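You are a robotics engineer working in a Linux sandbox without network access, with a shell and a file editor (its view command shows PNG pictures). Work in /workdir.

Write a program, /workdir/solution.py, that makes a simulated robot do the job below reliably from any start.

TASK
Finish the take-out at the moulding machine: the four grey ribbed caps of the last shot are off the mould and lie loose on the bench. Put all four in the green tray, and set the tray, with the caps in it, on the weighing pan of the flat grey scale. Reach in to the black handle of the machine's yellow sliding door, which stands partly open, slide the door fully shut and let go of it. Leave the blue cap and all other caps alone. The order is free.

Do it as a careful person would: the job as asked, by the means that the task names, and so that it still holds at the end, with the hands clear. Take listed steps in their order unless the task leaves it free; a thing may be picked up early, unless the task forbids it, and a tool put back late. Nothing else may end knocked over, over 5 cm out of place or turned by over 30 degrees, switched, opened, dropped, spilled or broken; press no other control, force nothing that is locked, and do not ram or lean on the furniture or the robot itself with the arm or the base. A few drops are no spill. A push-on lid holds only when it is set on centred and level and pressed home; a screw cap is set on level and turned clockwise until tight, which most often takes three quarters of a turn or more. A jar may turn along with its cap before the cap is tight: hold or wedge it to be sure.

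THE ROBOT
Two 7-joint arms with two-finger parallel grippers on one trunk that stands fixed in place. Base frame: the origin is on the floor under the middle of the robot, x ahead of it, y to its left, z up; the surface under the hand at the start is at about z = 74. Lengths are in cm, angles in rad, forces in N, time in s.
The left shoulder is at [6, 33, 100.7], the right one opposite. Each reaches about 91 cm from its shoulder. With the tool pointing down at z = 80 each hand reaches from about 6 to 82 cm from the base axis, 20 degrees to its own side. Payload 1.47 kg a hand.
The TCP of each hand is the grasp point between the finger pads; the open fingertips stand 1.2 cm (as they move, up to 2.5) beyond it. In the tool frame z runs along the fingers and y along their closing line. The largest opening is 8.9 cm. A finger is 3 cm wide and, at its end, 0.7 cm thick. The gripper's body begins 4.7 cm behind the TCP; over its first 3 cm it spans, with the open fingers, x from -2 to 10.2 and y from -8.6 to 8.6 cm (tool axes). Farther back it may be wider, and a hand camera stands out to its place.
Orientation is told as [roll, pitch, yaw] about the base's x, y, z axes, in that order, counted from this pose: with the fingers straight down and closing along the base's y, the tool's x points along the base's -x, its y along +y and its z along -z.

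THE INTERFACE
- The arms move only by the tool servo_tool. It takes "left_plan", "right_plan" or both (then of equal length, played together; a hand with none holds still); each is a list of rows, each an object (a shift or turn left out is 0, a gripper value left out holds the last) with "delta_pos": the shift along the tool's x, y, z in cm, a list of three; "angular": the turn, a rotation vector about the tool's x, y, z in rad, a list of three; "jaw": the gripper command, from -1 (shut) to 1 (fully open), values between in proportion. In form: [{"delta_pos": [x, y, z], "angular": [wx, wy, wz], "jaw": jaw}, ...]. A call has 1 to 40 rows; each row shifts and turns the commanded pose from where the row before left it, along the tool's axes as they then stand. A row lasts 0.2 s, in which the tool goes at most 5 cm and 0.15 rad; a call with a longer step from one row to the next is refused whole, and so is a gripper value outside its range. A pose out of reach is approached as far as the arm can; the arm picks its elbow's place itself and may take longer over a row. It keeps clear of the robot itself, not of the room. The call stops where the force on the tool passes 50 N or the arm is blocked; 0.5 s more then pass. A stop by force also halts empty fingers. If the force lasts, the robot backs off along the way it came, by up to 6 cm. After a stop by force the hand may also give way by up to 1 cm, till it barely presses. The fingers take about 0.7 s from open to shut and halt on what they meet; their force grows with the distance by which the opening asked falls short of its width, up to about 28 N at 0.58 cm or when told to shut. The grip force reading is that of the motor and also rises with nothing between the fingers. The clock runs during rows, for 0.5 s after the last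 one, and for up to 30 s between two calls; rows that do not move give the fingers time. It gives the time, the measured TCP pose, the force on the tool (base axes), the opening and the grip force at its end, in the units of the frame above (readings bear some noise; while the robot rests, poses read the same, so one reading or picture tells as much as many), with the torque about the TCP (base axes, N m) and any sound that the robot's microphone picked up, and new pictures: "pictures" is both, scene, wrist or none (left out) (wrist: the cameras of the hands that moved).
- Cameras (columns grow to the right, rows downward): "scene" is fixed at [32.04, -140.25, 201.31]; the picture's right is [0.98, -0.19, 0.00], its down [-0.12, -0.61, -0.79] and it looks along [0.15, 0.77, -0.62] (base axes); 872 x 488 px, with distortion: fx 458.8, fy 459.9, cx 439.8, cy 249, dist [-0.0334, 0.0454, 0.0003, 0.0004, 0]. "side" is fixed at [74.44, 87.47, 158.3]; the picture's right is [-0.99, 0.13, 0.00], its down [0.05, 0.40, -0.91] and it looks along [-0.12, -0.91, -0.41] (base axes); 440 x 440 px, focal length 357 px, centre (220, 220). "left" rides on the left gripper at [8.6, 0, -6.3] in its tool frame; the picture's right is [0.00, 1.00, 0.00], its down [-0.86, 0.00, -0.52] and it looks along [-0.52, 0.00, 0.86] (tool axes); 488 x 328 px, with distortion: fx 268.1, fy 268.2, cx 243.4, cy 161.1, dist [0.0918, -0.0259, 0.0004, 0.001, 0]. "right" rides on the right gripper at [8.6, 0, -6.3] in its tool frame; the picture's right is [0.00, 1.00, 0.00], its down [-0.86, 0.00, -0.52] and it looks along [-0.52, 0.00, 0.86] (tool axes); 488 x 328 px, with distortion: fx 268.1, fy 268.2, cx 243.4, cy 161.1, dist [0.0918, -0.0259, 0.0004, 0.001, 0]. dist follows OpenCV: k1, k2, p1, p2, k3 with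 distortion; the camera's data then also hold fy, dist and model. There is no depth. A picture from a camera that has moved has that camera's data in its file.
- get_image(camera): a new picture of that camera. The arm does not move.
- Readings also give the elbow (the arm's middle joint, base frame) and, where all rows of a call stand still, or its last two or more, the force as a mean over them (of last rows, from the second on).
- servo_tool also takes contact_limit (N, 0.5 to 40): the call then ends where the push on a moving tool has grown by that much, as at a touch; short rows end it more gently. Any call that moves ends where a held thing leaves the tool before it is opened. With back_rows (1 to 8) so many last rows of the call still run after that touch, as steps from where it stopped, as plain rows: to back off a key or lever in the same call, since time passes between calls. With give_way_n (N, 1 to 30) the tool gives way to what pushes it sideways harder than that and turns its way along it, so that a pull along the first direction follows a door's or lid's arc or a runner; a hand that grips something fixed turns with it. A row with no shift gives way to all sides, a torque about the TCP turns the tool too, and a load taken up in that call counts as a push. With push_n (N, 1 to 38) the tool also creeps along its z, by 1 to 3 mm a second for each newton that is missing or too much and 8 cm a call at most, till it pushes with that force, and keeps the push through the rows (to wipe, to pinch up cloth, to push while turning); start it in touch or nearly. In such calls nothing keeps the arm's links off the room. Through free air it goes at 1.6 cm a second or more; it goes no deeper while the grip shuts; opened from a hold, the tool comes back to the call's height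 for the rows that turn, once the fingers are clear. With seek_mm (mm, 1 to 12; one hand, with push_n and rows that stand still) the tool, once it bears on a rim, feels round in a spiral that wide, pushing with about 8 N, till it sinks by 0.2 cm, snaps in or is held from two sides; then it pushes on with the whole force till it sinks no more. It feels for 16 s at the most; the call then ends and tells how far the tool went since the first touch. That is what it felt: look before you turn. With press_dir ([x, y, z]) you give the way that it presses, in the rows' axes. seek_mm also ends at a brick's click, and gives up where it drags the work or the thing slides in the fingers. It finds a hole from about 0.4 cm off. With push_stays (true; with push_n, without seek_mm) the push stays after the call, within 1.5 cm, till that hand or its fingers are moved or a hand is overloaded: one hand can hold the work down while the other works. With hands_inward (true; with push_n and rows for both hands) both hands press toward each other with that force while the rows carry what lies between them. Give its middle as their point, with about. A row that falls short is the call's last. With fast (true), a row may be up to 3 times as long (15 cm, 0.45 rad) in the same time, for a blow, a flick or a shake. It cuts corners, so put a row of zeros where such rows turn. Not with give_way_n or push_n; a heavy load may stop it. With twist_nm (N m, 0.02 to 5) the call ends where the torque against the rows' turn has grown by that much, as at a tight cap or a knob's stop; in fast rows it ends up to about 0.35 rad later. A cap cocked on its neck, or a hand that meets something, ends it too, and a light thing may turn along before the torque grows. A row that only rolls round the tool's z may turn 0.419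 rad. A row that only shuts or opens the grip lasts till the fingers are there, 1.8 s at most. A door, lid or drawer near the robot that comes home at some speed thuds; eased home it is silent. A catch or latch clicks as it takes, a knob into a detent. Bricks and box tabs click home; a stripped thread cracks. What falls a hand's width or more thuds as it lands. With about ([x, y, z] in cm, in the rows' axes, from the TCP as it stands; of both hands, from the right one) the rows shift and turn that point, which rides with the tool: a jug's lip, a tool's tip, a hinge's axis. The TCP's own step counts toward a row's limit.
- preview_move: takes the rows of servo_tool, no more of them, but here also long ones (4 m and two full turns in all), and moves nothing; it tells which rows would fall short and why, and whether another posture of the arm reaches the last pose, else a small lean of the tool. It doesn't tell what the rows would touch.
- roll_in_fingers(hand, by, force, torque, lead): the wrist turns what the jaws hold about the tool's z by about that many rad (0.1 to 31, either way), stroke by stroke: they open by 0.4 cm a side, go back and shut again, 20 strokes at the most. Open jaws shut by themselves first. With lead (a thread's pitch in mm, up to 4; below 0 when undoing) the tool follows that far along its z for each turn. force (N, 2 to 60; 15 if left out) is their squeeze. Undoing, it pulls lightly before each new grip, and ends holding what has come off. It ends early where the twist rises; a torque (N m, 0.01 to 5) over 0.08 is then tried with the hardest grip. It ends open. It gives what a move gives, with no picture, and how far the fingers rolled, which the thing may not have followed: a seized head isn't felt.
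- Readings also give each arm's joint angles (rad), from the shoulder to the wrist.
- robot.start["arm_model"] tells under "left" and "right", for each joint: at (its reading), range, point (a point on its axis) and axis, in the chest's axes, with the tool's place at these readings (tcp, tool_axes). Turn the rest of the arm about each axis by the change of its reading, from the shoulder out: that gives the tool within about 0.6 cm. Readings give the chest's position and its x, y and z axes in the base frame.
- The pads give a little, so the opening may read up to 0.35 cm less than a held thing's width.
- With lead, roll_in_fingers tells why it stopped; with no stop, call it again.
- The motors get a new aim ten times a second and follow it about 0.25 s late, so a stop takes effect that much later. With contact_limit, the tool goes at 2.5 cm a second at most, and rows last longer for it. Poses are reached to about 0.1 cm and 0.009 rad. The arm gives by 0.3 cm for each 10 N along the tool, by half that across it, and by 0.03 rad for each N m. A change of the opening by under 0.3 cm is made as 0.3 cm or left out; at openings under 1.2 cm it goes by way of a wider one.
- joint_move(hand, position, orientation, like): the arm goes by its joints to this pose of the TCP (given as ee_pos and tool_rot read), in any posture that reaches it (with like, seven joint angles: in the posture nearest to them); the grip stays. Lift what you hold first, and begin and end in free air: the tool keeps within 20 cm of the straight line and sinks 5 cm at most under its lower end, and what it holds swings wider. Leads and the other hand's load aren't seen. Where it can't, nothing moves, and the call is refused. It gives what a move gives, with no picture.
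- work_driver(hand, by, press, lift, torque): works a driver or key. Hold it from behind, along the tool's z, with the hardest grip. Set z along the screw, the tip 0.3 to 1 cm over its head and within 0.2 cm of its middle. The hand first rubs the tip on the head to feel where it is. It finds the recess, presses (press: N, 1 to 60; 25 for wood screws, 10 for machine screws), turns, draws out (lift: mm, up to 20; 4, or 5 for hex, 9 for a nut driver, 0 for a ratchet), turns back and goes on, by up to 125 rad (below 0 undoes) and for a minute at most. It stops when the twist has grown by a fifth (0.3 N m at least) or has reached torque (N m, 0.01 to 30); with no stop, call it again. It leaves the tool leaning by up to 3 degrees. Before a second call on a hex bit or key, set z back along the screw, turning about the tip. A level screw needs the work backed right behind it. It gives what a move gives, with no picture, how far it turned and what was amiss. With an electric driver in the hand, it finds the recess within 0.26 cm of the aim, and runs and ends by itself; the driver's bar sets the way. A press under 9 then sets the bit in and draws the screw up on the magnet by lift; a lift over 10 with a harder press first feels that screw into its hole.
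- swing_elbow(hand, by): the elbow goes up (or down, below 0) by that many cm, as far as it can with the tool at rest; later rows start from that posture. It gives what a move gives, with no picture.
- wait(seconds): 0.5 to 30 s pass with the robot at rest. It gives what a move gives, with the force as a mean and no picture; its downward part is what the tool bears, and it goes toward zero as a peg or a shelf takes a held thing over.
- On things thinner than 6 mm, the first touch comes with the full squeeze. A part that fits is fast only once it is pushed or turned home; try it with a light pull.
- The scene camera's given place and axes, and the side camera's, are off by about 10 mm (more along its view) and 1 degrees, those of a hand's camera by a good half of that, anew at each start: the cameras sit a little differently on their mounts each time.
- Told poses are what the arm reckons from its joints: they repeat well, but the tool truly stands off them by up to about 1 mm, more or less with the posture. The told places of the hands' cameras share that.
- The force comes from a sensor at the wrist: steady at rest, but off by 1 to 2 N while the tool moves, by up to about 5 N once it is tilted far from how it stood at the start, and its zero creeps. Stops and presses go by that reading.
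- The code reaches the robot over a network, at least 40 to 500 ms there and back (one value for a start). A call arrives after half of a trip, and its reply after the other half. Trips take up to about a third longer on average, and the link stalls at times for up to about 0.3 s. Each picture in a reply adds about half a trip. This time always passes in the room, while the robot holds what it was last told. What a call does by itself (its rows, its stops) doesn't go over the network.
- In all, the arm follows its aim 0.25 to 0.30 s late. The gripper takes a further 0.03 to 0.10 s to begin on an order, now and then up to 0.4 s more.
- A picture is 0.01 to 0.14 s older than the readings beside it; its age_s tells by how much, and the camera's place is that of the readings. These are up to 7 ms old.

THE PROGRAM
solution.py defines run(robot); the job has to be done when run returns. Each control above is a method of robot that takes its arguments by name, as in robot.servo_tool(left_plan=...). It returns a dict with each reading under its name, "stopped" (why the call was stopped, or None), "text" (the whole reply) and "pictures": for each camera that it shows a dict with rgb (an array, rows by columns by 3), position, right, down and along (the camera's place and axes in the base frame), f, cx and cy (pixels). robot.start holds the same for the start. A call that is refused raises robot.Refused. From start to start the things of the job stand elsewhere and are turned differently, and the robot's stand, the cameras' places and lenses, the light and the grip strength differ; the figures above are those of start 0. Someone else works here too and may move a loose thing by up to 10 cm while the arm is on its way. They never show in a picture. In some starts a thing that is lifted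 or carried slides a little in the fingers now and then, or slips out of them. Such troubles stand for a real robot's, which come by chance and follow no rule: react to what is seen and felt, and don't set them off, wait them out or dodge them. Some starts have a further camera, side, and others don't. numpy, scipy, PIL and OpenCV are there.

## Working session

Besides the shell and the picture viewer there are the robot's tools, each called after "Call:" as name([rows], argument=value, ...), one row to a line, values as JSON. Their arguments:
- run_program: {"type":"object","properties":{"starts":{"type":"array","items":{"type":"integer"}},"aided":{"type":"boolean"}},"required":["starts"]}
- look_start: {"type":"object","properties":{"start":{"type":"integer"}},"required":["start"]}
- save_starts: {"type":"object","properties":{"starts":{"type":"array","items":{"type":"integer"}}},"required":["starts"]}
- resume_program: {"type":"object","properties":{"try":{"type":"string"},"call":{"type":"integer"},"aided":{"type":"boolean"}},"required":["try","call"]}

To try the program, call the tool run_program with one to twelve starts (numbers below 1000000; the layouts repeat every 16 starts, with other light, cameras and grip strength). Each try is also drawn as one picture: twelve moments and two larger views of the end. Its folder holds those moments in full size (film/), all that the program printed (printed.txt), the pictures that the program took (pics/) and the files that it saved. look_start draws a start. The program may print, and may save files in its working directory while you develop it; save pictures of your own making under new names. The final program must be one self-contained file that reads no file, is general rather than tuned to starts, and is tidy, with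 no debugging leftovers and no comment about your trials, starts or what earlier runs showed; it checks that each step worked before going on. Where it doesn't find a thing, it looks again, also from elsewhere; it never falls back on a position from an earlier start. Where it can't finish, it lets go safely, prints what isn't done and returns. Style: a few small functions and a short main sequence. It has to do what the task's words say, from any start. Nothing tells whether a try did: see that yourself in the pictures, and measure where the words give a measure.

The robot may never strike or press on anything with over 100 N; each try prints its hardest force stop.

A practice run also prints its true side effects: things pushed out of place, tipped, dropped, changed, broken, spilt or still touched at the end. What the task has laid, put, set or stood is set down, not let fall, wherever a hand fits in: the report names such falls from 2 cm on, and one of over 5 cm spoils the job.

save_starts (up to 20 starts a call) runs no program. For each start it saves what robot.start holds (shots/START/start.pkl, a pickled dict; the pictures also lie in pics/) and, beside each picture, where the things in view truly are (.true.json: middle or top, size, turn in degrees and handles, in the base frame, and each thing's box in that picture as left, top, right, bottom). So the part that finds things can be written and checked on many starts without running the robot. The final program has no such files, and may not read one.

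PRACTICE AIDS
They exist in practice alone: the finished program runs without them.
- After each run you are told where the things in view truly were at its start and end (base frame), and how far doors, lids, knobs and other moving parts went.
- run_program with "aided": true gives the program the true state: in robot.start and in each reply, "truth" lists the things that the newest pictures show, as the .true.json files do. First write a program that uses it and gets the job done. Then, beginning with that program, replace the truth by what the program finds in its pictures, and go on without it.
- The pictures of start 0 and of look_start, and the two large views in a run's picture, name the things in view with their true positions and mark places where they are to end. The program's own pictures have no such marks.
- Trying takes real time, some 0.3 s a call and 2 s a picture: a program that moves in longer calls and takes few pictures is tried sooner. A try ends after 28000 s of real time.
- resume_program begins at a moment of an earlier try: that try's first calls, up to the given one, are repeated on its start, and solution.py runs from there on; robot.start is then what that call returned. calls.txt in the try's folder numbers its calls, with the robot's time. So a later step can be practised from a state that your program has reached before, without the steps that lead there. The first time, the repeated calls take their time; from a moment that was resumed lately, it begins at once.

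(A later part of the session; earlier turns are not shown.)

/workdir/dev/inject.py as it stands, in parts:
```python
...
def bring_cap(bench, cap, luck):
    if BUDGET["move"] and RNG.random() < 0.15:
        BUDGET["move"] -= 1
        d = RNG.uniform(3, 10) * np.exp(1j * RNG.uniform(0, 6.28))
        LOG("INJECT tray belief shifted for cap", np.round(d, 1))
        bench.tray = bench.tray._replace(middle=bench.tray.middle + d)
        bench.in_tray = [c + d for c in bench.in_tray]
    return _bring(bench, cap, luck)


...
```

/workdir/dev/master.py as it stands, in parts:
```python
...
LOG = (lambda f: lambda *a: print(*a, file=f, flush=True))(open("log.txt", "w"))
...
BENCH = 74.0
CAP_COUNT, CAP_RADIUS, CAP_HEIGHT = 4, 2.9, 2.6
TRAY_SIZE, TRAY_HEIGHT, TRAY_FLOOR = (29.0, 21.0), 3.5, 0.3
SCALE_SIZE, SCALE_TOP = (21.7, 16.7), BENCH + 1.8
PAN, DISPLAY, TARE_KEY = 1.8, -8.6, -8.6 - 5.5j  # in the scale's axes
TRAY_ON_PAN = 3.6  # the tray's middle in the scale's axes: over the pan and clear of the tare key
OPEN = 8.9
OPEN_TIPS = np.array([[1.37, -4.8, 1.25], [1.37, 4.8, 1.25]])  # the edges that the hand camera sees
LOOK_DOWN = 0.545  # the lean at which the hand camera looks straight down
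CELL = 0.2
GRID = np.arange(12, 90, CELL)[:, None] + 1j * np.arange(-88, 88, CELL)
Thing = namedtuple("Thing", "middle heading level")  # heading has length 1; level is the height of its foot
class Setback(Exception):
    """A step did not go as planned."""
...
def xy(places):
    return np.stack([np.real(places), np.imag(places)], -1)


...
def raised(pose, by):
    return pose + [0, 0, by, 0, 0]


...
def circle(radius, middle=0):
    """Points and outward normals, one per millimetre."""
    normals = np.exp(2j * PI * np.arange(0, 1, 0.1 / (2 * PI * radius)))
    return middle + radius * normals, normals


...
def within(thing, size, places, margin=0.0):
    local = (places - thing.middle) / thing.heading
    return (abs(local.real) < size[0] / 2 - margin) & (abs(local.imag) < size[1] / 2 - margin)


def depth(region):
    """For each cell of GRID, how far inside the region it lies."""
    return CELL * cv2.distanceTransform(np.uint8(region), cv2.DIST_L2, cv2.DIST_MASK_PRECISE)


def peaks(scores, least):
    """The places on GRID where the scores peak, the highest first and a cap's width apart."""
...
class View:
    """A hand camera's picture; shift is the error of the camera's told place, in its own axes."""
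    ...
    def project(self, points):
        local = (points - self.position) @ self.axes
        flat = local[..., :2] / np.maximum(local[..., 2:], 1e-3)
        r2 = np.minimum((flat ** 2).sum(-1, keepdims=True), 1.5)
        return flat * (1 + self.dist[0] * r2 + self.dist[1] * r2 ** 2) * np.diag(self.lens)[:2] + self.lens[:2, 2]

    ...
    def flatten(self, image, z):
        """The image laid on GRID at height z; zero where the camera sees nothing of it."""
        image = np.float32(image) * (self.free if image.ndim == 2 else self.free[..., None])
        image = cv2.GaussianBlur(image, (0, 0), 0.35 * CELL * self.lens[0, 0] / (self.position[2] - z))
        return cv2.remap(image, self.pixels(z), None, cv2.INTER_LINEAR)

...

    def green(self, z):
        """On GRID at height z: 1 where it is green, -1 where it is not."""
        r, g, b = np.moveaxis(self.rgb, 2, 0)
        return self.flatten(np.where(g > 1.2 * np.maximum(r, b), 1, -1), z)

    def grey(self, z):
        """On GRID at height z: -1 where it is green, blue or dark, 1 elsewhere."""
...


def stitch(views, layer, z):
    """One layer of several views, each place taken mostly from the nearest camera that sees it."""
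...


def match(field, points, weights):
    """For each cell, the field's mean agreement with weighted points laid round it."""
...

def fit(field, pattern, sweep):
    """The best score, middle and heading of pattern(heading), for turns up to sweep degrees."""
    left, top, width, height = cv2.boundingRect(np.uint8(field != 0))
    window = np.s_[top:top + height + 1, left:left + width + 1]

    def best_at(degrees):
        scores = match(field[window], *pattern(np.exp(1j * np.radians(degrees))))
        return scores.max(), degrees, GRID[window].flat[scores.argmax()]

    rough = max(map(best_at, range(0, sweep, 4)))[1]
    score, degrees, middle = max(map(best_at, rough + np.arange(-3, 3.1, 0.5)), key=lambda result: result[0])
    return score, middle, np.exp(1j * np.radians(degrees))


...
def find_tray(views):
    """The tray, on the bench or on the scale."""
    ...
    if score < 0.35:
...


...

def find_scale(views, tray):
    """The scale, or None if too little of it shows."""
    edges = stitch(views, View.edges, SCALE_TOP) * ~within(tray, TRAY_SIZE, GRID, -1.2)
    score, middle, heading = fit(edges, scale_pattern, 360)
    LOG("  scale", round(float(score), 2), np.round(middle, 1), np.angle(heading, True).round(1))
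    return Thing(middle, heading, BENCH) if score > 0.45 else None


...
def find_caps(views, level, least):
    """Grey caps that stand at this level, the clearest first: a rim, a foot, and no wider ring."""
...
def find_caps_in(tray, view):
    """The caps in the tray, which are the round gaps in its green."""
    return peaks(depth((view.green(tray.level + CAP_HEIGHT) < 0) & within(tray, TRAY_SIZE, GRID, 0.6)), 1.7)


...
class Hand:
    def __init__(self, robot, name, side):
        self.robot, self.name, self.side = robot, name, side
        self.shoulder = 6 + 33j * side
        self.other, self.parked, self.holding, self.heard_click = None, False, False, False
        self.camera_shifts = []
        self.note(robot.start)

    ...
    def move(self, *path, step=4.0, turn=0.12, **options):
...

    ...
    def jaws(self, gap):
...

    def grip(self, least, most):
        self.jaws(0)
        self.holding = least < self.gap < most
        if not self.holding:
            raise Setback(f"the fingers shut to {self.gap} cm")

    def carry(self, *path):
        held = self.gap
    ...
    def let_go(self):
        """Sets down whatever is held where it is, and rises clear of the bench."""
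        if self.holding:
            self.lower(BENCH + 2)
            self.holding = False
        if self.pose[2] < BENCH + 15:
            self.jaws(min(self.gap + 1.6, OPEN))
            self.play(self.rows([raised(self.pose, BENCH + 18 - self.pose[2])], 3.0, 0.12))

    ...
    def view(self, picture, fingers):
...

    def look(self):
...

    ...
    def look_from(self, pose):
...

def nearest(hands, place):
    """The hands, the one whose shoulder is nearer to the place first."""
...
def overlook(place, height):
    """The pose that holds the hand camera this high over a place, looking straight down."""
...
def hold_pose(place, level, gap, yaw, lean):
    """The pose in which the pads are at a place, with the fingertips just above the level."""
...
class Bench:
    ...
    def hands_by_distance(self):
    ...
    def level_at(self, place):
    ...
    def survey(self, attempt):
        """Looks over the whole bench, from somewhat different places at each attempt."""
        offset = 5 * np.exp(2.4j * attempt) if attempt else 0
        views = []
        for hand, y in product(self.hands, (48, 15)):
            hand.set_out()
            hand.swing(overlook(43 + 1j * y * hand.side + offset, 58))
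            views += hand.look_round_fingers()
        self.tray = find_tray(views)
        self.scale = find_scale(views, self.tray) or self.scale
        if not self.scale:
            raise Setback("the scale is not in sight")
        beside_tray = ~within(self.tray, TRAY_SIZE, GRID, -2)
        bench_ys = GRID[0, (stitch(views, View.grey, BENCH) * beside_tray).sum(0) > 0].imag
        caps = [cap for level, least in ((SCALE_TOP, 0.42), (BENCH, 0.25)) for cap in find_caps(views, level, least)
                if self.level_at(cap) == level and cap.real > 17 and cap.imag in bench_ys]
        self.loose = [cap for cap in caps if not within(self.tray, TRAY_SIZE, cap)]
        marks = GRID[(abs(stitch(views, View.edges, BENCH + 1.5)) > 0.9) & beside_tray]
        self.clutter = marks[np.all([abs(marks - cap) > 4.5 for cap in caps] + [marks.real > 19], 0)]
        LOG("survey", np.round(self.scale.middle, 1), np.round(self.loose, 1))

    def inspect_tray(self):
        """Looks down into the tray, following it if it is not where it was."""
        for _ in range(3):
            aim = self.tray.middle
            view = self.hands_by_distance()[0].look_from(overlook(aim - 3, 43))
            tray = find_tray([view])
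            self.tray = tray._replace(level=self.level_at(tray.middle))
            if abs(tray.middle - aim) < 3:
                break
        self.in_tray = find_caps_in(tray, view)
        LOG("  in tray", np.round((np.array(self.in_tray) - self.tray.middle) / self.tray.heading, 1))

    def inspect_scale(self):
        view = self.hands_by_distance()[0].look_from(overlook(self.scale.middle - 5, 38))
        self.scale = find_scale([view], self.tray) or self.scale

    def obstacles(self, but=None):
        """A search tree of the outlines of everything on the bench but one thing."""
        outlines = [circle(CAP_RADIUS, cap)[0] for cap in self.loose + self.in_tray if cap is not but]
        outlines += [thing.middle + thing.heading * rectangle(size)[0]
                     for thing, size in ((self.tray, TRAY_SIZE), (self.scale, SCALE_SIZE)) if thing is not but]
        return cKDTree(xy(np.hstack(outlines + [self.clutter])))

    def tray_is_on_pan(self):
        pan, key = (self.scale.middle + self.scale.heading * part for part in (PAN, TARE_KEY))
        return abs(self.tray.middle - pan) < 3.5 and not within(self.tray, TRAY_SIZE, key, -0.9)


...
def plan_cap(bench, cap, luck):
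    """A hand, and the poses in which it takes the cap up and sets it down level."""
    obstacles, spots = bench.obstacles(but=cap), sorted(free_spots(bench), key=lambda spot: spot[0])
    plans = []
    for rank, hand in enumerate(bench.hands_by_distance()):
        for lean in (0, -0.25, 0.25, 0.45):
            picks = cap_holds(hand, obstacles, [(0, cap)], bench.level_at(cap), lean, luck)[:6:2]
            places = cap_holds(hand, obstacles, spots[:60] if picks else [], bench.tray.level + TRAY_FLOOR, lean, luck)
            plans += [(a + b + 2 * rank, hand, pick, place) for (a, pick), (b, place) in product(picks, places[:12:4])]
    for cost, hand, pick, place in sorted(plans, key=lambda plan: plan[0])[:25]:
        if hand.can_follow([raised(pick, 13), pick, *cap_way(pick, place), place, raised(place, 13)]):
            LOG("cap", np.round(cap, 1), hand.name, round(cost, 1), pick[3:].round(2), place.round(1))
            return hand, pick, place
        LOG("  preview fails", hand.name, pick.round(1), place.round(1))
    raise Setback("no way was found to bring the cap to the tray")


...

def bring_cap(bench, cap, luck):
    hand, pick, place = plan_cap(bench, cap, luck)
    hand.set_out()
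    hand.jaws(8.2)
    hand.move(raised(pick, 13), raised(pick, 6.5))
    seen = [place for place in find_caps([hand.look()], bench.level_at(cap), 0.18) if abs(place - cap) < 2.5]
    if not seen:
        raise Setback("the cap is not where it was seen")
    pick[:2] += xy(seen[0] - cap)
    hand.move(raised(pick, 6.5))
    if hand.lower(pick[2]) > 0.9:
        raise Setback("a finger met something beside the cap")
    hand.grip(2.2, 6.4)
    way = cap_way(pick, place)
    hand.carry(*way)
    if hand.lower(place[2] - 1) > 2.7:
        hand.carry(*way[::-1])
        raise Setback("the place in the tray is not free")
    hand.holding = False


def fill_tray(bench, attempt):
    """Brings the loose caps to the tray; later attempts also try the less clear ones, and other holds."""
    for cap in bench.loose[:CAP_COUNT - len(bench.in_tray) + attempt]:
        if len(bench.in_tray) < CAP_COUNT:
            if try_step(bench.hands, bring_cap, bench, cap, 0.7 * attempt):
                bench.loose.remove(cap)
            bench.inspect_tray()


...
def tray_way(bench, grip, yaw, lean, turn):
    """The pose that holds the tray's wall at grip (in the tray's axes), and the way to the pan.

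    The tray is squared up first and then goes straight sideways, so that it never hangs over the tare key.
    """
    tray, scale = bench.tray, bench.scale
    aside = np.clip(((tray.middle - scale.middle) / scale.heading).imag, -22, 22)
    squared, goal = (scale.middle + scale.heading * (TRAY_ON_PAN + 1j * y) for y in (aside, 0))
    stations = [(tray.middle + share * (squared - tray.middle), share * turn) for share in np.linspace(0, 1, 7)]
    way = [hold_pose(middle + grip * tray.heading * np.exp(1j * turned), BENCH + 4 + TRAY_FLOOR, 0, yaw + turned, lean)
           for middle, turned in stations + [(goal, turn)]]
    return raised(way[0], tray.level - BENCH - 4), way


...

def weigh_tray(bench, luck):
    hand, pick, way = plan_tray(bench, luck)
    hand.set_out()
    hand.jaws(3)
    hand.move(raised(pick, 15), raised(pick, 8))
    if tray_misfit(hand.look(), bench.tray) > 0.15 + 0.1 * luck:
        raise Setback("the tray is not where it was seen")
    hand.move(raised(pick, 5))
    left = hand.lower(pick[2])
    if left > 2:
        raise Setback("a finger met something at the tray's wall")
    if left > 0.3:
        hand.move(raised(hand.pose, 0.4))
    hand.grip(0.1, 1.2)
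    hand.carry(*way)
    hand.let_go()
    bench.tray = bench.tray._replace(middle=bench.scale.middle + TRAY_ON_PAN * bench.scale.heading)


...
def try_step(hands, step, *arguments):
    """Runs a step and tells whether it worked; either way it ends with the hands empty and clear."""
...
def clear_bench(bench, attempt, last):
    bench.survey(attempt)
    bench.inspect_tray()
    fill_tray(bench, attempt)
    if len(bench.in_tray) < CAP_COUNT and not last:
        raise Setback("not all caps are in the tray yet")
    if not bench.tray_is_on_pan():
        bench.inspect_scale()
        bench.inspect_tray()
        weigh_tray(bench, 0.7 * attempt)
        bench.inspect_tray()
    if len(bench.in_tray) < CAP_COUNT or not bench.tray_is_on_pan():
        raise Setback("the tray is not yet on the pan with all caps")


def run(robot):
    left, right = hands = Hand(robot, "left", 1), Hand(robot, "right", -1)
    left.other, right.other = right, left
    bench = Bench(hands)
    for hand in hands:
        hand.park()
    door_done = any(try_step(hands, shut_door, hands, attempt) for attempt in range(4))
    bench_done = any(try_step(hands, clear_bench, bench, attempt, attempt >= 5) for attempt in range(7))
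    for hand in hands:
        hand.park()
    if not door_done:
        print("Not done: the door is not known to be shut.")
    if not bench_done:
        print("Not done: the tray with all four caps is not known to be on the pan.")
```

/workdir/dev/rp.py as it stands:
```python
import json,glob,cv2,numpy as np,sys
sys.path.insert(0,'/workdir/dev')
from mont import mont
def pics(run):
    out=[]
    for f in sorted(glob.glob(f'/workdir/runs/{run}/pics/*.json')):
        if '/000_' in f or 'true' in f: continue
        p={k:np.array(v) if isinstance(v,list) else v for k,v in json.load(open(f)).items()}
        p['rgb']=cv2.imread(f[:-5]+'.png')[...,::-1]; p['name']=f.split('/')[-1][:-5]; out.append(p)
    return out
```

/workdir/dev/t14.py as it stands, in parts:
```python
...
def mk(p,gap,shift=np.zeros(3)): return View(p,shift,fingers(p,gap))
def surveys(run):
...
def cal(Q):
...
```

View /workdir/dev/z1.png

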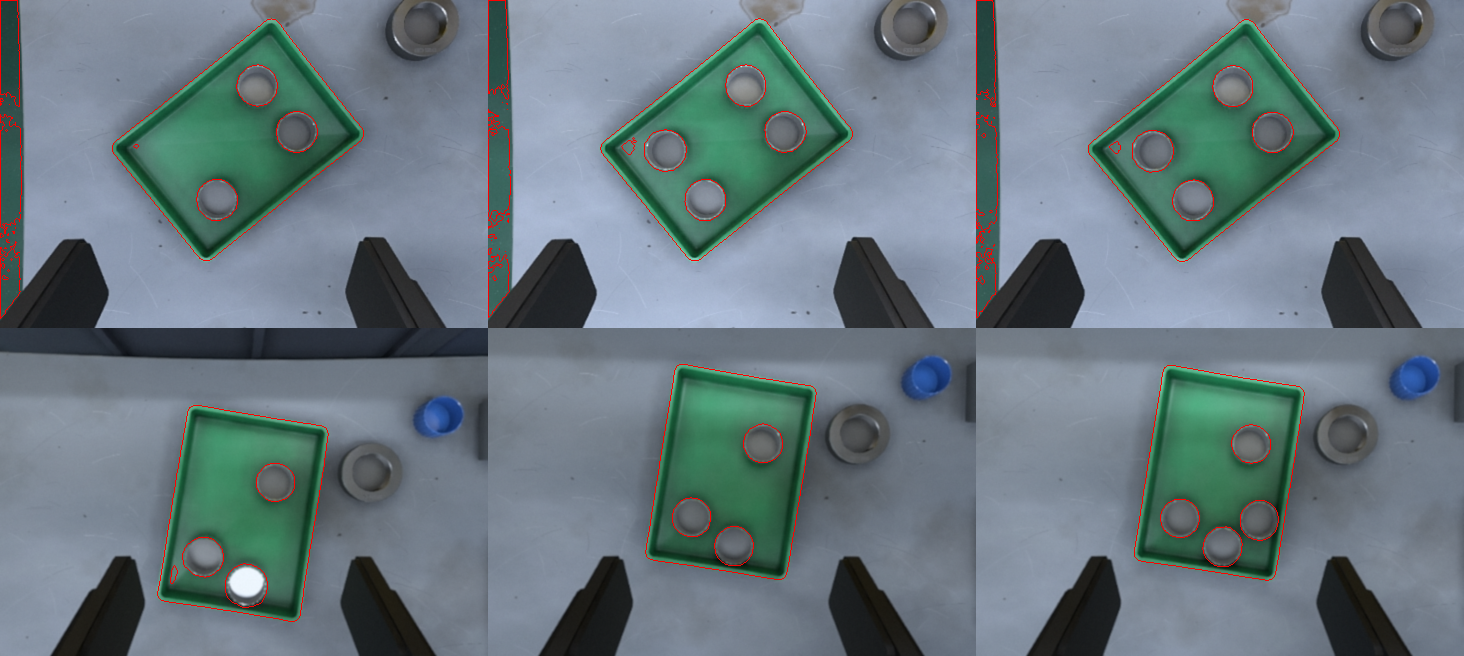

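```bash
cd /workdir/dev && cat > t22.py <<'E'
from t14 import *
import sys
master.LOG=lambda *a: None
def cover(tray,view,ratio,r=3.3):
    R,g,b=np.moveaxis(view.rgb,2,0)
    gaps=(view.flatten(np.where(g>ratio*np.maximum(R,b),1,-1),tray.level+CAP_HEIGHT)<0)&within(tray,TRAY_SIZE,GRID,.6)
    out=[]
    for _ in range(6):
        d=depth(gaps); out.append(d.max())
        if d.max()<.3: break
        gaps&=abs(GRID-GRID.flat[d.argmax()])>r
    return out
def job(run):
    Q=surveys(run)[0]; sh={'left':cal(Q[:4]),'right':cal(Q[4:])}
    res={}
    for p in pics(run):
        z=p['position'][2]; c=sh[p['name'].split('_')[1]]
        if abs(z-117)<.5 and p['along'][2]<-.95:
            v=mk(p,OPEN,c)
            try: tray=find_tray([v])
            except Setback: continue
            n=sum(x>2.4 for x in cover(tray,v,1.2))
            for ratio in (1.08,1.12,1.16,1.2,1.25,1.3):
                o=cover(tray,v,ratio)+[0]
                a,b=res.get(ratio,(9,0))
                res[ratio]=(min([a]+o[:n]),max(b,o[n]))
    return run+' '+'  '.join(f'{k}:{a:.1f}/{b:.1f}' for k,(a,b) in res.items())
if __name__=='__main__':
    runs=[r.split('/')[-1] for r in sorted(glob.glob('/workdir/runs/01[1678]_*'))]
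    with Pool(2) as p: print('\n'.join(p.map(job,runs)))
E
time python3 t22.py
```

```text
011_start102 1.08:2.6/0.0  1.12:2.6/0.0  1.16:2.6/0.0  1.2:2.7/0.0  1.25:2.8/0.4  1.3:2.8/1.2
011_start104 1.08:2.5/0.0  1.12:2.6/0.0  1.16:2.6/0.0  1.2:2.7/0.0  1.25:2.7/0.2  1.3:2.8/0.6
011_start105 1.08:2.5/0.0  1.12:2.6/0.0  1.16:2.6/0.0  1.2:2.7/0.0  1.25:2.8/0.4  1.3:2.8/1.0
011_start106 1.08:2.6/0.0  1.12:2.6/0.0  1.16:2.7/0.0  1.2:2.7/0.0  1.25:2.8/0.0  1.3:2.8/0.2
011_start109 1.08:2.6/0.0  1.12:2.6/0.0  1.16:2.7/0.0  1.2:2.7/0.0  1.25:2.8/0.2  1.3:2.8/1.0
011_start110 1.08:2.6/0.0  1.12:2.6/0.0  1.16:2.7/0.0  1.2:2.7/0.0  1.25:2.8/0.0  1.3:2.8/0.2
011_start111 1.08:2.6/0.0  1.12:2.6/0.0  1.16:2.7/0.0  1.2:2.8/0.0  1.25:2.8/0.6  1.3:2.8/1.3
011_start114 1.08:2.6/0.0  1.12:2.6/0.0  1.16:2.7/0.0  1.2:2.7/0.0  1.25:2.7/0.4  1.3:2.8/1.2
011_start115 1.08:2.6/0.0  1.12:2.6/0.0  1.16:2.7/0.0  1.2:2.7/0.0  1.25:2.8/0.4  1.3:2.8/0.9
011_start119 1.08:2.6/0.0  1.12:2.6/0.0  1.16:2.7/0.0  1.2:2.7/0.0  1.25:2.8/0.4  1.3:2.9/1.4
011_start123 1.08:2.6/0.0  1.12:2.6/0.0  1.16:2.7/0.0  1.2:2.7/0.0  1.25:2.8/0.2  1.3:2.8/0.8
011_start124 1.08:2.6/0.0  1.12:2.6/0.0  1.16:2.7/0.0  1.2:2.7/0.6  1.25:2.8/1.3  1.3:2.8/1.2
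016_start200 1.08:2.5/0.0  1.12:2.6/0.0  1.16:2.6/0.0  1.2:2.7/0.0  1.25:2.8/0.4  1.3:2.9/1.0
016_start201 1.08:2.6/0.0  1.12:2.6/0.0  1.16:2.7/0.0  1.2:2.7/0.0  1.25:2.8/0.4  1.3:2.9/1.0
016_start202 1.08:2.6/0.0  1.12:2.6/0.0  1.16:2.7/0.0  1.2:2.7/0.0  1.25:2.8/0.0  1.3:2.8/0.2
016_start203 1.08:2.5/0.0  1.12:2.6/0.0  1.16:2.7/0.0  1.2:2.8/0.0  1.25:2.8/0.0  1.3:2.9/0.9
016_start204 1.08:2.6/0.0  1.12:2.6/0.0  1.16:2.7/0.0  1.2:2.7/0.7  1.25:2.8/1.3  1.3:2.8/1.4
016_start205 1.08:2.5/0.0  1.12:2.6/0.0  1.16:2.6/0.0  1.2:2.7/0.0  1.25:2.8/0.4  1.3:2.8/1.4
016_start206 1.08:2.5/0.0  1.12:2.6/0.0  1.16:2.7/0.0  1.2:2.7/0.0  1.25:2.7/0.0  1.3:2.8/0.3
016_start207 1.08:2.5/0.0  1.12:2.6/0.0  1.16:2.6/0.0  1.2:2.7/0.0  1.25:2.8/0.3  1.3:2.8/1.3
016_start208 1.08:2.5/0.0  1.12:2.6/0.0  1.16:2.7/0.0  1.2:2.7/0.0  1.25:2.7/0.2  1.3:2.8/1.1
016_start209 1.08:2.5/0.0  1.12:2.6/0.0  1.16:2.7/0.0  1.2:2.7/0.0  1.25:2.8/0.0  1.3:2.8/0.2
016_start210 1.08:2.5/0.0  1.12:2.6/0.0  1.16:2.6/0.0  1.2:2.7/0.0  1.25:2.8/0.4  1.3:2.8/1.0
016_start211 1.08:2.6/0.0  1.12:2.6/0.0  1.16:2.7/0.0  1.2:2.7/0.0  1.25:2.8/0.6  1.3:2.8/1.0
017_start304 1.08:2.6/0.0  1.12:2.6/0.0  1.16:2.7/0.0  1.2:2.7/0.4  1.25:2.8/0.8  1.3:2.8/1.0
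017_start305 1.08:2.4/0.0  1.12:2.5/0.0  1.16:2.5/0.0  1.2:2.6/0.0  1.25:2.7/0.2  1.3:2.7/0.2
017_start307 1.08:2.6/1.2  1.12:2.6/1.2  1.16:2.7/1.2  1.2:2.7/1.2  1.25:2.8/1.3  1.3:2.8/1.4
017_start309 1.08:2.5/1.6  1.12:2.6/1.6  1.16:2.6/1.6  1.2:2.7/1.6  1.25:2.8/1.6  1.3:2.8/1.7
017_start311 1.08:2.5/0.0  1.12:2.6/0.0  1.16:2.7/0.0  1.2:2.7/0.0  1.25:2.8/0.2  1.3:2.8/0.8
017_start314 1.08:2.5/0.0  1.12:2.6/0.0  1.16:2.6/0.0  1.2:2.7/0.0  1.25:2.8/0.0  1.3:2.8/0.2
018_start402 1.08:9.0/0.0  1.12:9.0/0.0  1.16:9.0/0.0  1.2:9.0/0.0  1.25:9.0/0.2  1.3:9.0/0.8
018_start408 1.08:9.0/1.8  1.12:9.0/1.9  1.16:9.0/2.0  1.2:9.0/2.0  1.25:9.0/2.1  1.3:9.0/2.1
real	2m5.754s
user	3m34.958s
sys	0m5.296s
```

```bash
cd /workdir/dev && cp master.py master_v1.py && python3 - <<'E'
s=open('master.py').read()
def rep(a,b,n=1):
    global s
    assert s.count(a)==n,(a,s.count(a))
    s=s.replace(a,b)

rep('''TRAY_ON_PAN = 3.6  # the tray's middle in the scale's axes: over the pan and clear of the tare key
''','''TRAY_ON_PAN = 3.6  # the tray's middle in the scale's axes: over the pan and clear of the tare key
TRAY_LIFT = 4.5
''')
rep('''    def green(self, z):
        """On GRID at height z: 1 where it is green, -1 where it is not."""
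        r, g, b = np.moveaxis(self.rgb, 2, 0)
        return self.flatten(np.where(g > 1.2 * np.maximum(r, b), 1, -1), z)
''','''    def lines(self, z):
        """On GRID at height z: the share of fine lines, which leaves out soft shadows."""
        sharpness = abs(cv2.Laplacian(cv2.GaussianBlur(np.log(self.rgb.mean(-1) + 20), (0, 0), 0.8), -1))
        return self.flatten(sharpness > 7 * np.median(sharpness), z)

    def green(self, z, ratio=1.2):
        """On GRID at height z: 1 where it is green, -1 where it is not."""
        r, g, b = np.moveaxis(self.rgb, 2, 0)
        return self.flatten(np.where(g > ratio * np.maximum(r, b), 1, -1), z)
''')
rep('''def fit(field, pattern, sweep):
    """The best score, middle and heading of pattern(heading), for turns up to sweep degrees."""
''','''def fit(field, pattern, sweep, credit=None):
    """The best score, middle and heading of pattern(heading), for turns up to sweep degrees.

    The credit is what a point scores at a place where the field is hidden.
    """
''')
rep('''        scores = match(field[window], *pattern(np.exp(1j * np.radians(degrees))))
''','''        points, weights = pattern(np.exp(1j * np.radians(degrees)))
        scores = match(field[window], points, weights)
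        if credit is not None:
            scores += match(credit[window], points, abs(weights))
''')
rep('''def find_scale(views, tray):
    """The scale, or None if too little of it shows."""
    edges = stitch(views, View.edges, SCALE_TOP) * ~within(tray, TRAY_SIZE, GRID, -1.2)
    score, middle, heading = fit(edges, scale_pattern, 360)
''','''def find_scale(views):
    """The scale, which the tray may partly hide, or None if too little of it shows."""
    hidden = depth(~binary_fill_holes(stitch(views, View.green, SCALE_TOP) > 0)) < 0.7
    score, middle, heading = fit(stitch(views, View.edges, SCALE_TOP) * ~hidden, scale_pattern, 360, 0.3 * hidden)
''')
rep('''    """The caps in the tray, which are the round gaps in its green."""
    return peaks(depth((view.green(tray.level + CAP_HEIGHT) < 0) & within(tray, TRAY_SIZE, GRID, 0.6)), 1.7)
''','''    """The caps in the tray: as many as it takes to cover the gaps in its green."""
    gaps = (view.green(tray.level + CAP_HEIGHT, 1.1) < 0) & within(tray, TRAY_SIZE, GRID, 0.6)
    caps = []
    while depth(gaps).max() > 0.9:
        LOG("  gap", depth(gaps).max().round(1))
        caps.append(GRID.flat[depth(gaps).argmax()])
        gaps &= abs(GRID - caps[-1]) > CAP_RADIUS + 0.4
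    return caps


def find_strays(view):
    """Caps that may lean or stand on their side: patches of fine lines that are as wide as a cap."""
    z = BENCH + CAP_HEIGHT
    lines = (view.lines(z) > 0.3) & (depth(view.grey(z) > 0) > 0.4)
    patches = cv2.morphologyEx(np.uint8(lines), cv2.MORPH_CLOSE, np.ones((7, 7)))
    outlines = cv2.findContours(patches, cv2.RETR_EXTERNAL, cv2.CHAIN_APPROX_NONE)[0]
    discs = [cv2.minEnclosingCircle(outline) for outline in outlines if cv2.contourArea(outline) * CELL ** 2 > 7]
    LOG("  strays", *[f"{GRID[0, 0] + CELL * complex(row, column):.1f}:{radius * CELL:.1f}" for (column, row), radius in discs])
    return [GRID[0, 0] + CELL * complex(row, column) for (column, row), radius in discs if 2.4 < radius * CELL < 4]
''')
open('master.py','w').write(s)
E
cat > t24.py <<'E'
from t14 import *
ims=[]
for run,name in (('018_start402','right'),('018_start408','left')):
    Q=surveys(run)[0]; sh={'left':cal(Q[:4]),'right':cal(Q[4:])}
    for p in pics(run)[-4:]:
        v=mk(p,OPEN,sh[p['name'].split('_')[1]]); master.LOG=print
        im=p['rgb'][...,::-1].copy()
        for c in find_strays(v):
            u=v.project(np.array([c.real,c.imag,BENCH+2.6])); cv2.circle(im,tuple(np.int32(u)),3,(0,0,255),-1); cv2.circle(im,tuple(np.int32(u)),34,(0,0,255),1)
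        ims.append(im)
cv2.imwrite('z1.png',np.vstack([np.hstack(ims[:4]),np.hstack(ims[4:])]))
E
python3 t24.py
cat > t25.py <<'E'
from t14 import *
def job(run):
    out=[]
    master.LOG=lambda *a: out.append(' '.join(map(str,a[1:]))) if 'scale' in a[0] else None
    S=surveys(run); Q=S[0]; sh={'left':cal(Q[:4]),'right':cal(Q[4:])}
    for Q in S[:1]+S[1:][-2:]:
        find_scale([mk(q,(0,OPEN)[k%2],sh['left' if k<4 else 'right']) for k,q in enumerate(Q)])
    out.append('|')
    L=[p for p in pics(run) if abs(p['position'][2]-117)<.5 and p['along'][2]<-.95]
    for p in L[-2:]: find_scale([mk(p,OPEN,sh[p['name'].split('_')[1]])])
    return run+' '+' ; '.join(out)
if __name__=='__main__':
    runs=[r.split('/')[-1] for r in sorted(glob.glob('/workdir/runs/01[67]_*'))]
    with Pool(2) as p: print('\n'.join(p.map(job,runs)))
E
time python3 t25.py
```

```text
  strays 51.4-32.0j:4.6 36.0-3.7j:3.4 34.7-15.3j:3.2
  strays 48.3-39.4j:13.8 35.7-14.7j:4.1
  strays 35.8-3.8j:3.4 34.6-15.3j:3.4
  strays 59.3-44.9j:7.5 52.6-32.9j:5.7
  strays 52.0+29.2j:3.0 39.2+45.4j:3.2
  strays 52.1+29.1j:2.9 46.6+23.4j:3.2 39.2+45.4j:3.6
  strays 61.6+27.1j:3.4 51.8+29.5j:2.6 53.6+10.4j:8.2
  strays 73.1+10.7j:4.7 71.1+31.0j:4.8 61.7+27.0j:3.2 51.4+29.3j:2.8
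016_start200 0.63 (51+2.8j) 0.0 ; | ; 0.33 (55.2+39.2j) -105.0 ; 0.4 (51.2+2.8j) -1.0
016_start201 0.7 (50.8+2.8j) 0.5 ; | ; 0.63 (50.6+3j) 0.0 ; 0.38 (50.6+2.8j) 0.0
016_start202 0.81 (51-47j) 0.5 ; | ; 0.35 (44.8-12.2j) 92.0 ; 0.37 (51-47j) 180.0
016_start203 0.77 (51+3.2j) 0.0 ; | ; 0.34 (56.4+47j) -87.5 ; 0.39 (50.8+3j) -0.5
016_start204 0.85 (51.2-56.8j) 0.0 ; | ; 0.35 (55.2-8.4j) -51.5 ; 0.39 (51-57j) 0.0
016_start205 0.75 (50.8-47j) 0.0 ; | ; 0.57 (50.8-46.8j) 1.0 ; 0.37 (63.8-49.2j) -91.0
016_start206 0.81 (51.4-52j) 0.0 ; | ; 0.39 (51.2-51.6j) 1.0 ; 0.4 (51.4-52.2j) -1.0
016_start207 0.67 (50.8+2.8j) 0.5 ; | ; 0.58 (50.6+3.2j) 1.0 ; 0.41 (50.8+2.8j) -0.5
016_start208 0.78 (51-56.4j) 0.5 ; | ; 0.32 (71.8-12.4j) -4.5 ; 0.39 (51-56.8j) -0.5
016_start209 0.74 (51.4+3j) -0.5 ; | ; 0.38 (50.6+33.4j) 162.0 ; 0.42 (51.4+2.8j) -0.5
016_start210 0.8 (50.8-47.6j) -0.5 ; | ; 0.53 (50.4-47.4j) 0.0 ; 0.37 (50.8-47.4j) 180.0
016_start211 0.81 (50.8-51.4j) 1.0 ; | ; 0.36 (38.6-15.4j) 0.0 ; 0.41 (51-51.8j) 0.0
017_start304 0.82 (50.6-56.2j) 0.5 ; | ; 0.35 (73.8-21.8j) -88.5 ; 0.39 (50.8-56.8j) -1.5
017_start305 0.77 (51+2.8j) 0.0 ; 0.6 (51+2.6j) -1.0 ; 0.57 (51+2.8j) 0.0 ; | ; 0.49 (51+2.8j) 0.0 ; 0.43 (51+2.8j) 0.0
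017_start307 0.74 (51.4-52.4j) 0.0 ; 0.68 (51.4-52.2j) 0.0 ; 0.72 (51.4-52.4j) 0.0 ; | ; 0.34 (30.6-15.8j) 179.0 ; 0.34 (30.6-12j) 179.0
017_start309 0.74 (51.2+2.8j) -1.5 ; 0.77 (51.2+2.8j) 0.0 ; 0.76 (51+2.8j) -1.0 ; | ; 0.79 (51.2+2.8j) 0.0 ; 0.8 (51.2+2.8j) -0.5
017_start311 0.81 (50.6-52.4j) -1.0 ; 0.83 (50.6-52.4j) -1.0 ; 0.82 (50.8-52.4j) -1.5 ; | ; 0.34 (62.6-5.2j) -54.0 ; 0.53 (50-74.4j) -1.5
017_start314 0.77 (51.2-46.8j) 0.0 ; | ; 0.31 (48.2-26.8j) -89.0 ; 0.38 (51.2-46.8j) 0.0
real	1m14.592s
user	2m25.138s
sys	0m2.159s
```

View /workdir/dev/z1.png

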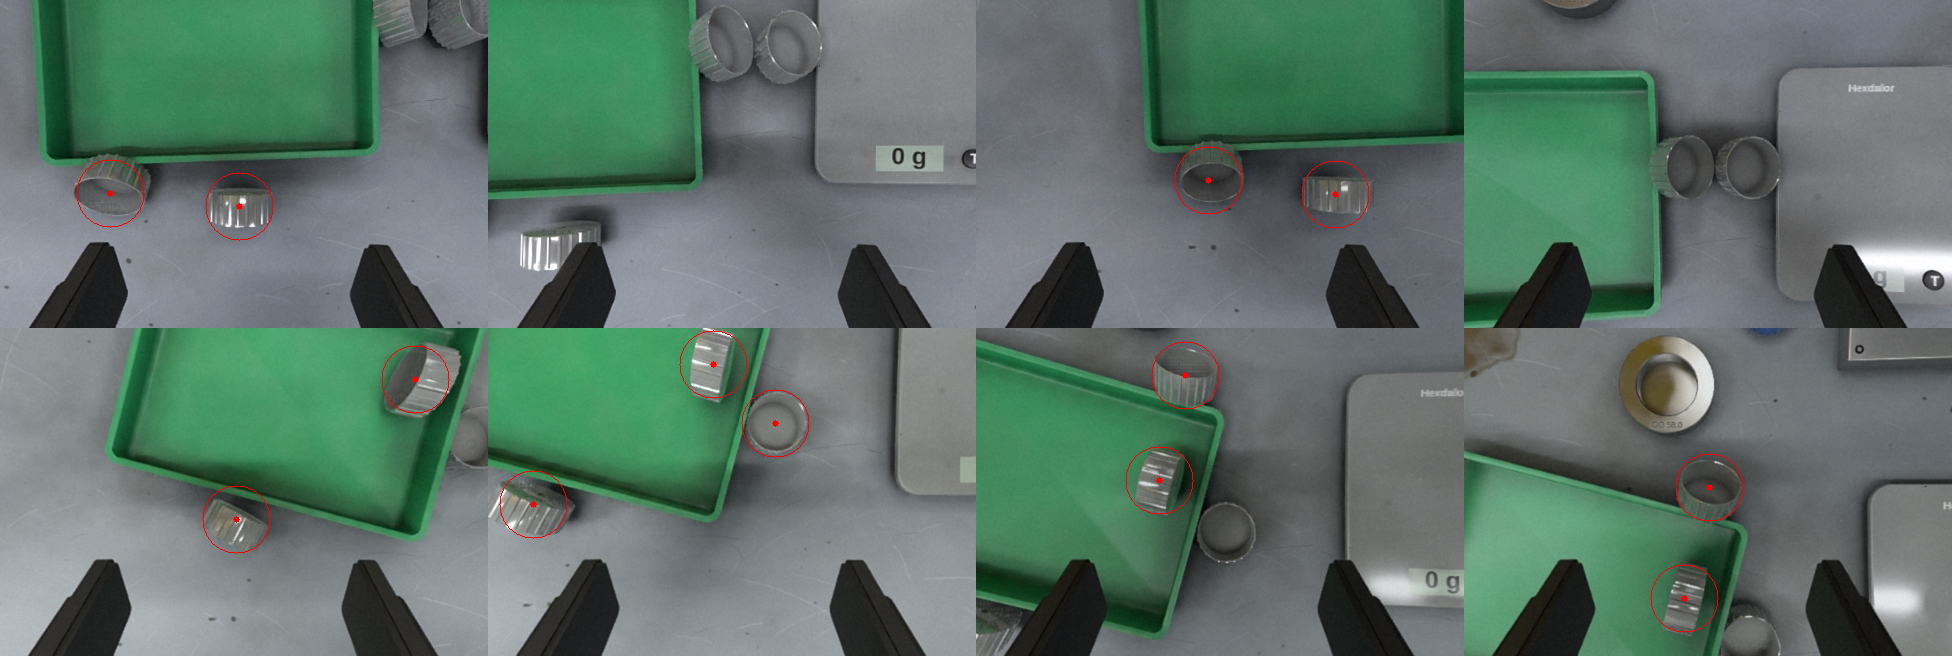

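```bash
cd /workdir/dev && python3 - <<'E'
s=open('master.py').read()
def rep(a,b,n=1):
    global s
    assert s.count(a)==n,(a,s.count(a))
    s=s.replace(a,b)
rep('''    outlines = cv2.findContours(patches, cv2.RETR_EXTERNAL, cv2.CHAIN_APPROX_NONE)[0]
    discs = [cv2.minEnclosingCircle(outline) for outline in outlines if cv2.contourArea(outline) * CELL ** 2 > 7]
''','''    hulls = map(cv2.convexHull, cv2.findContours(patches, cv2.RETR_EXTERNAL, cv2.CHAIN_APPROX_NONE)[0])
    discs = [cv2.minEnclosingCircle(hull) for hull in hulls if cv2.contourArea(hull) * CELL ** 2 > 10]
''')
rep('''        self.camera_shifts = []
''','''        self.camera_shifts, self.slips = [], []
''')
rep('''        if not self.holding:
            raise Setback("the thing has slipped out")
''','''        if not self.holding:
            self.slips.append(complex(*self.pose[:2]))
            raise Setback("the thing has slipped out")
''')
rep('''        self.scale = find_scale(views, self.tray) or self.scale
''','''        self.scale = find_scale(views) or self.scale
''')
rep("((SCALE_TOP, 0.42), (BENCH, 0.25))","((SCALE_TOP, 0.42), (BENCH, 0.33))")
rep('''            self.tray = tray._replace(level=self.level_at(tray.middle))
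''','''            self.tray = tray._replace(level=min(tray.level, self.level_at(tray.middle)))
''')
rep('''        view = self.hands_by_distance()[0].look_from(overlook(self.scale.middle - 5, 38))
        self.scale = find_scale([view], self.tray) or self.scale
''','''        """Looks down on the scale's display; only a tray that stands on the scale can hide it."""
        view = self.hands_by_distance()[0].look_from(overlook(self.scale.middle + DISPLAY * self.scale.heading, 40))
        scale = find_scale([view])
        if not scale and self.tray.level == BENCH:
            raise Setback("the scale is not where it was seen")
        self.scale = scale or self.scale
''')
rep('''        return abs(self.tray.middle - pan) < 3.5 and not within(self.tray, TRAY_SIZE, key, -0.9)
''','''        return (self.tray.level == SCALE_TOP and abs(self.tray.middle - pan) < 3.5
                and not within(self.tray, TRAY_SIZE, key, -0.9))
''')
rep('''def bring_cap(bench, cap, luck):
''','''def bring_cap(bench, cap, luck, flat=True):
''')
rep('''    seen = [place for place in find_caps([hand.look()], bench.level_at(cap), 0.18) if abs(place - cap) < 2.5]
    if not seen:
        raise Setback("the cap is not where it was seen")
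    pick[:2] += xy(seen[0] - cap)
    hand.move(raised(pick, 6.5))
''','''    if flat:
        seen = [place for place in find_caps([hand.look()], bench.level_at(cap), 0.18) if abs(place - cap) < 2.5]
        if not seen:
            raise Setback("the cap is not where it was seen")
        pick[:2] += xy(seen[0] - cap)
        hand.move(raised(pick, 6.5))
''')
rep('''def fill_tray(bench, attempt):
    """Brings the loose caps to the tray; later attempts also try the less clear ones, and other holds."""
    for cap in bench.loose[:CAP_COUNT - len(bench.in_tray) + attempt]:
        if len(bench.in_tray) < CAP_COUNT:
            if try_step(bench.hands, bring_cap, bench, cap, 0.7 * attempt):
                bench.loose.remove(cap)
            bench.inspect_tray()
''','''def bring_stray(bench, place, luck):
    """Looks closely round a place where a cap has slipped out, and brings it however it lies."""
    for _ in range(2):
        view = nearest(bench.hands, place)[0].look_from(overlook(place, 28))
        strays = [cap for cap in find_strays(view) if abs(cap - place) < 12
                  and bench.level_at(cap) == BENCH and not within(bench.tray, TRAY_SIZE, cap)]
        if not strays:
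            raise Setback("no cap lies where one has slipped out")
        place = min(strays, key=lambda cap: abs(cap - place))
    bring_cap(bench, place, luck, flat=False)


def fill_tray(bench, luck):
    """Brings the loose caps to the tray, and then those that have slipped out on the way."""
    while bench.loose and len(bench.in_tray) < CAP_COUNT:
        try_step(bench.hands, bring_cap, bench, bench.loose.pop(0), luck)
        bench.inspect_tray()
    for place in [place for hand in bench.hands for place in hand.slips[::-1]]:
        if len(bench.in_tray) < CAP_COUNT:
            try_step(bench.hands, bring_stray, bench, place, luck)
            bench.inspect_tray()
''')
rep('''    def obstacles(self, but=None):
        """A search tree of the outlines of everything on the bench but one thing."""
        outlines = [circle(CAP_RADIUS, cap)[0] for cap in self.loose + self.in_tray if cap is not but]
''','''    def obstacles(self, but=None):
        """A search tree of the outlines of what is known to lie on the bench, but for one thing."""
        outlines = [circle(CAP_RADIUS, cap)[0] for cap in self.loose + self.in_tray]
''')
rep("bench.obstacles(but=cap), sorted","bench.obstacles(), sorted")
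rep('''    way = [hold_pose(middle + grip * tray.heading * np.exp(1j * turned), BENCH + 4 + TRAY_FLOOR, 0, yaw + turned, lean)
           for middle, turned in stations + [(goal, turn)]]
    return raised(way[0], tray.level - BENCH - 4), way
''','''    holds = [hold_pose(middle + grip * tray.heading * np.exp(1j * turned), BENCH + TRAY_FLOOR, 0, yaw + turned, lean)
             for middle, turned in stations + [(goal, turn)]]
    return raised(holds[0], tray.level - BENCH), [raised(hold, TRAY_LIFT) for hold in holds]
''')
rep('''    hand.carry(*way)
    hand.let_go()
    bench.tray = bench.tray._replace(middle=bench.scale.middle + TRAY_ON_PAN * bench.scale.heading)
''','''    hand.carry(*[raised(pose, hand.pose[2] - pick[2]) for pose in way])
    hand.let_go()
    bench.tray = Thing(bench.scale.middle + TRAY_ON_PAN * bench.scale.heading, 1j * bench.scale.heading, SCALE_TOP)
''')
rep('''    bench.survey(attempt)
    bench.inspect_tray()
    fill_tray(bench, attempt)
''','''    """One attempt at the work on the bench; the later it is, the more luck has a say in the choice of holds."""
    luck = 0.7 * attempt
    bench.survey(attempt)
    bench.inspect_tray()
    fill_tray(bench, luck)
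''')
rep('''        weigh_tray(bench, 0.7 * attempt)
        bench.inspect_tray()
''','''        weigh_tray(bench, luck)
        bench.inspect_scale()
        bench.inspect_tray()
''')
rep("attempt >= 5) for attempt in range(7))","attempt >= 5) for attempt in range(9))")
open('master.py','w').write(s)
E
python3 - <<'E'
s=open('/workdir/dev/inject.py').read()
s=s.replace('''        self.holding = False
        raise''','''        self.holding = False
        self.slips.append(complex(*self.pose[:2]))
        raise''').replace('def bring_cap(bench, cap, luck):','def bring_cap(bench, cap, luck, flat=True):').replace('return _bring(bench, cap, luck)','return _bring(bench, cap, luck, flat)')
open('/workdir/dev/inject.py','w').write(s)
open('/workdir/dev/inject3.py','w').write('''

# ---- development only: drop one or two caps right on the tray's wall
import random
RNG = random.Random()
BUDGET = [2]
BENCHES = []
_carry, _bring = Hand.carry, bring_cap


def bring_cap(bench, cap, luck, flat=True):
    BENCHES[:] = [bench]
    return _bring(bench, cap, luck, flat)


def carry(self, *path):
    tray = BENCHES[0].tray
    if self.gap > 2 and BUDGET[0] and len(path) == 2 and (len(BENCHES[0].loose) in (3, 0)):
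        BUDGET[0] -= 1
        off = RNG.uniform(-1.0, 1.8)
        pose = next(p for p in np.linspace(*path, 400) if within(tray, TRAY_SIZE, complex(*p[:2]), -off))
        self.move(path[0], pose, step=2.0, turn=0.06)
        LOG("INJECT drop on wall", round(off, 1), self.pose.round(1))
        self.jaws(min(self.gap + 1.5, OPEN))
        self.holding = False
        self.slips.append(complex(*self.pose[:2]))
        raise Setback("slipped (injected)")
    return _carry(self, *path)


Hand.carry = carry
''')
E
cd /workdir && cat dev/master.py dev/inject3.py > solution.py && python3 -c "import ast;ast.parse(open('solution.py').read())"
```

```text
(no output)
```

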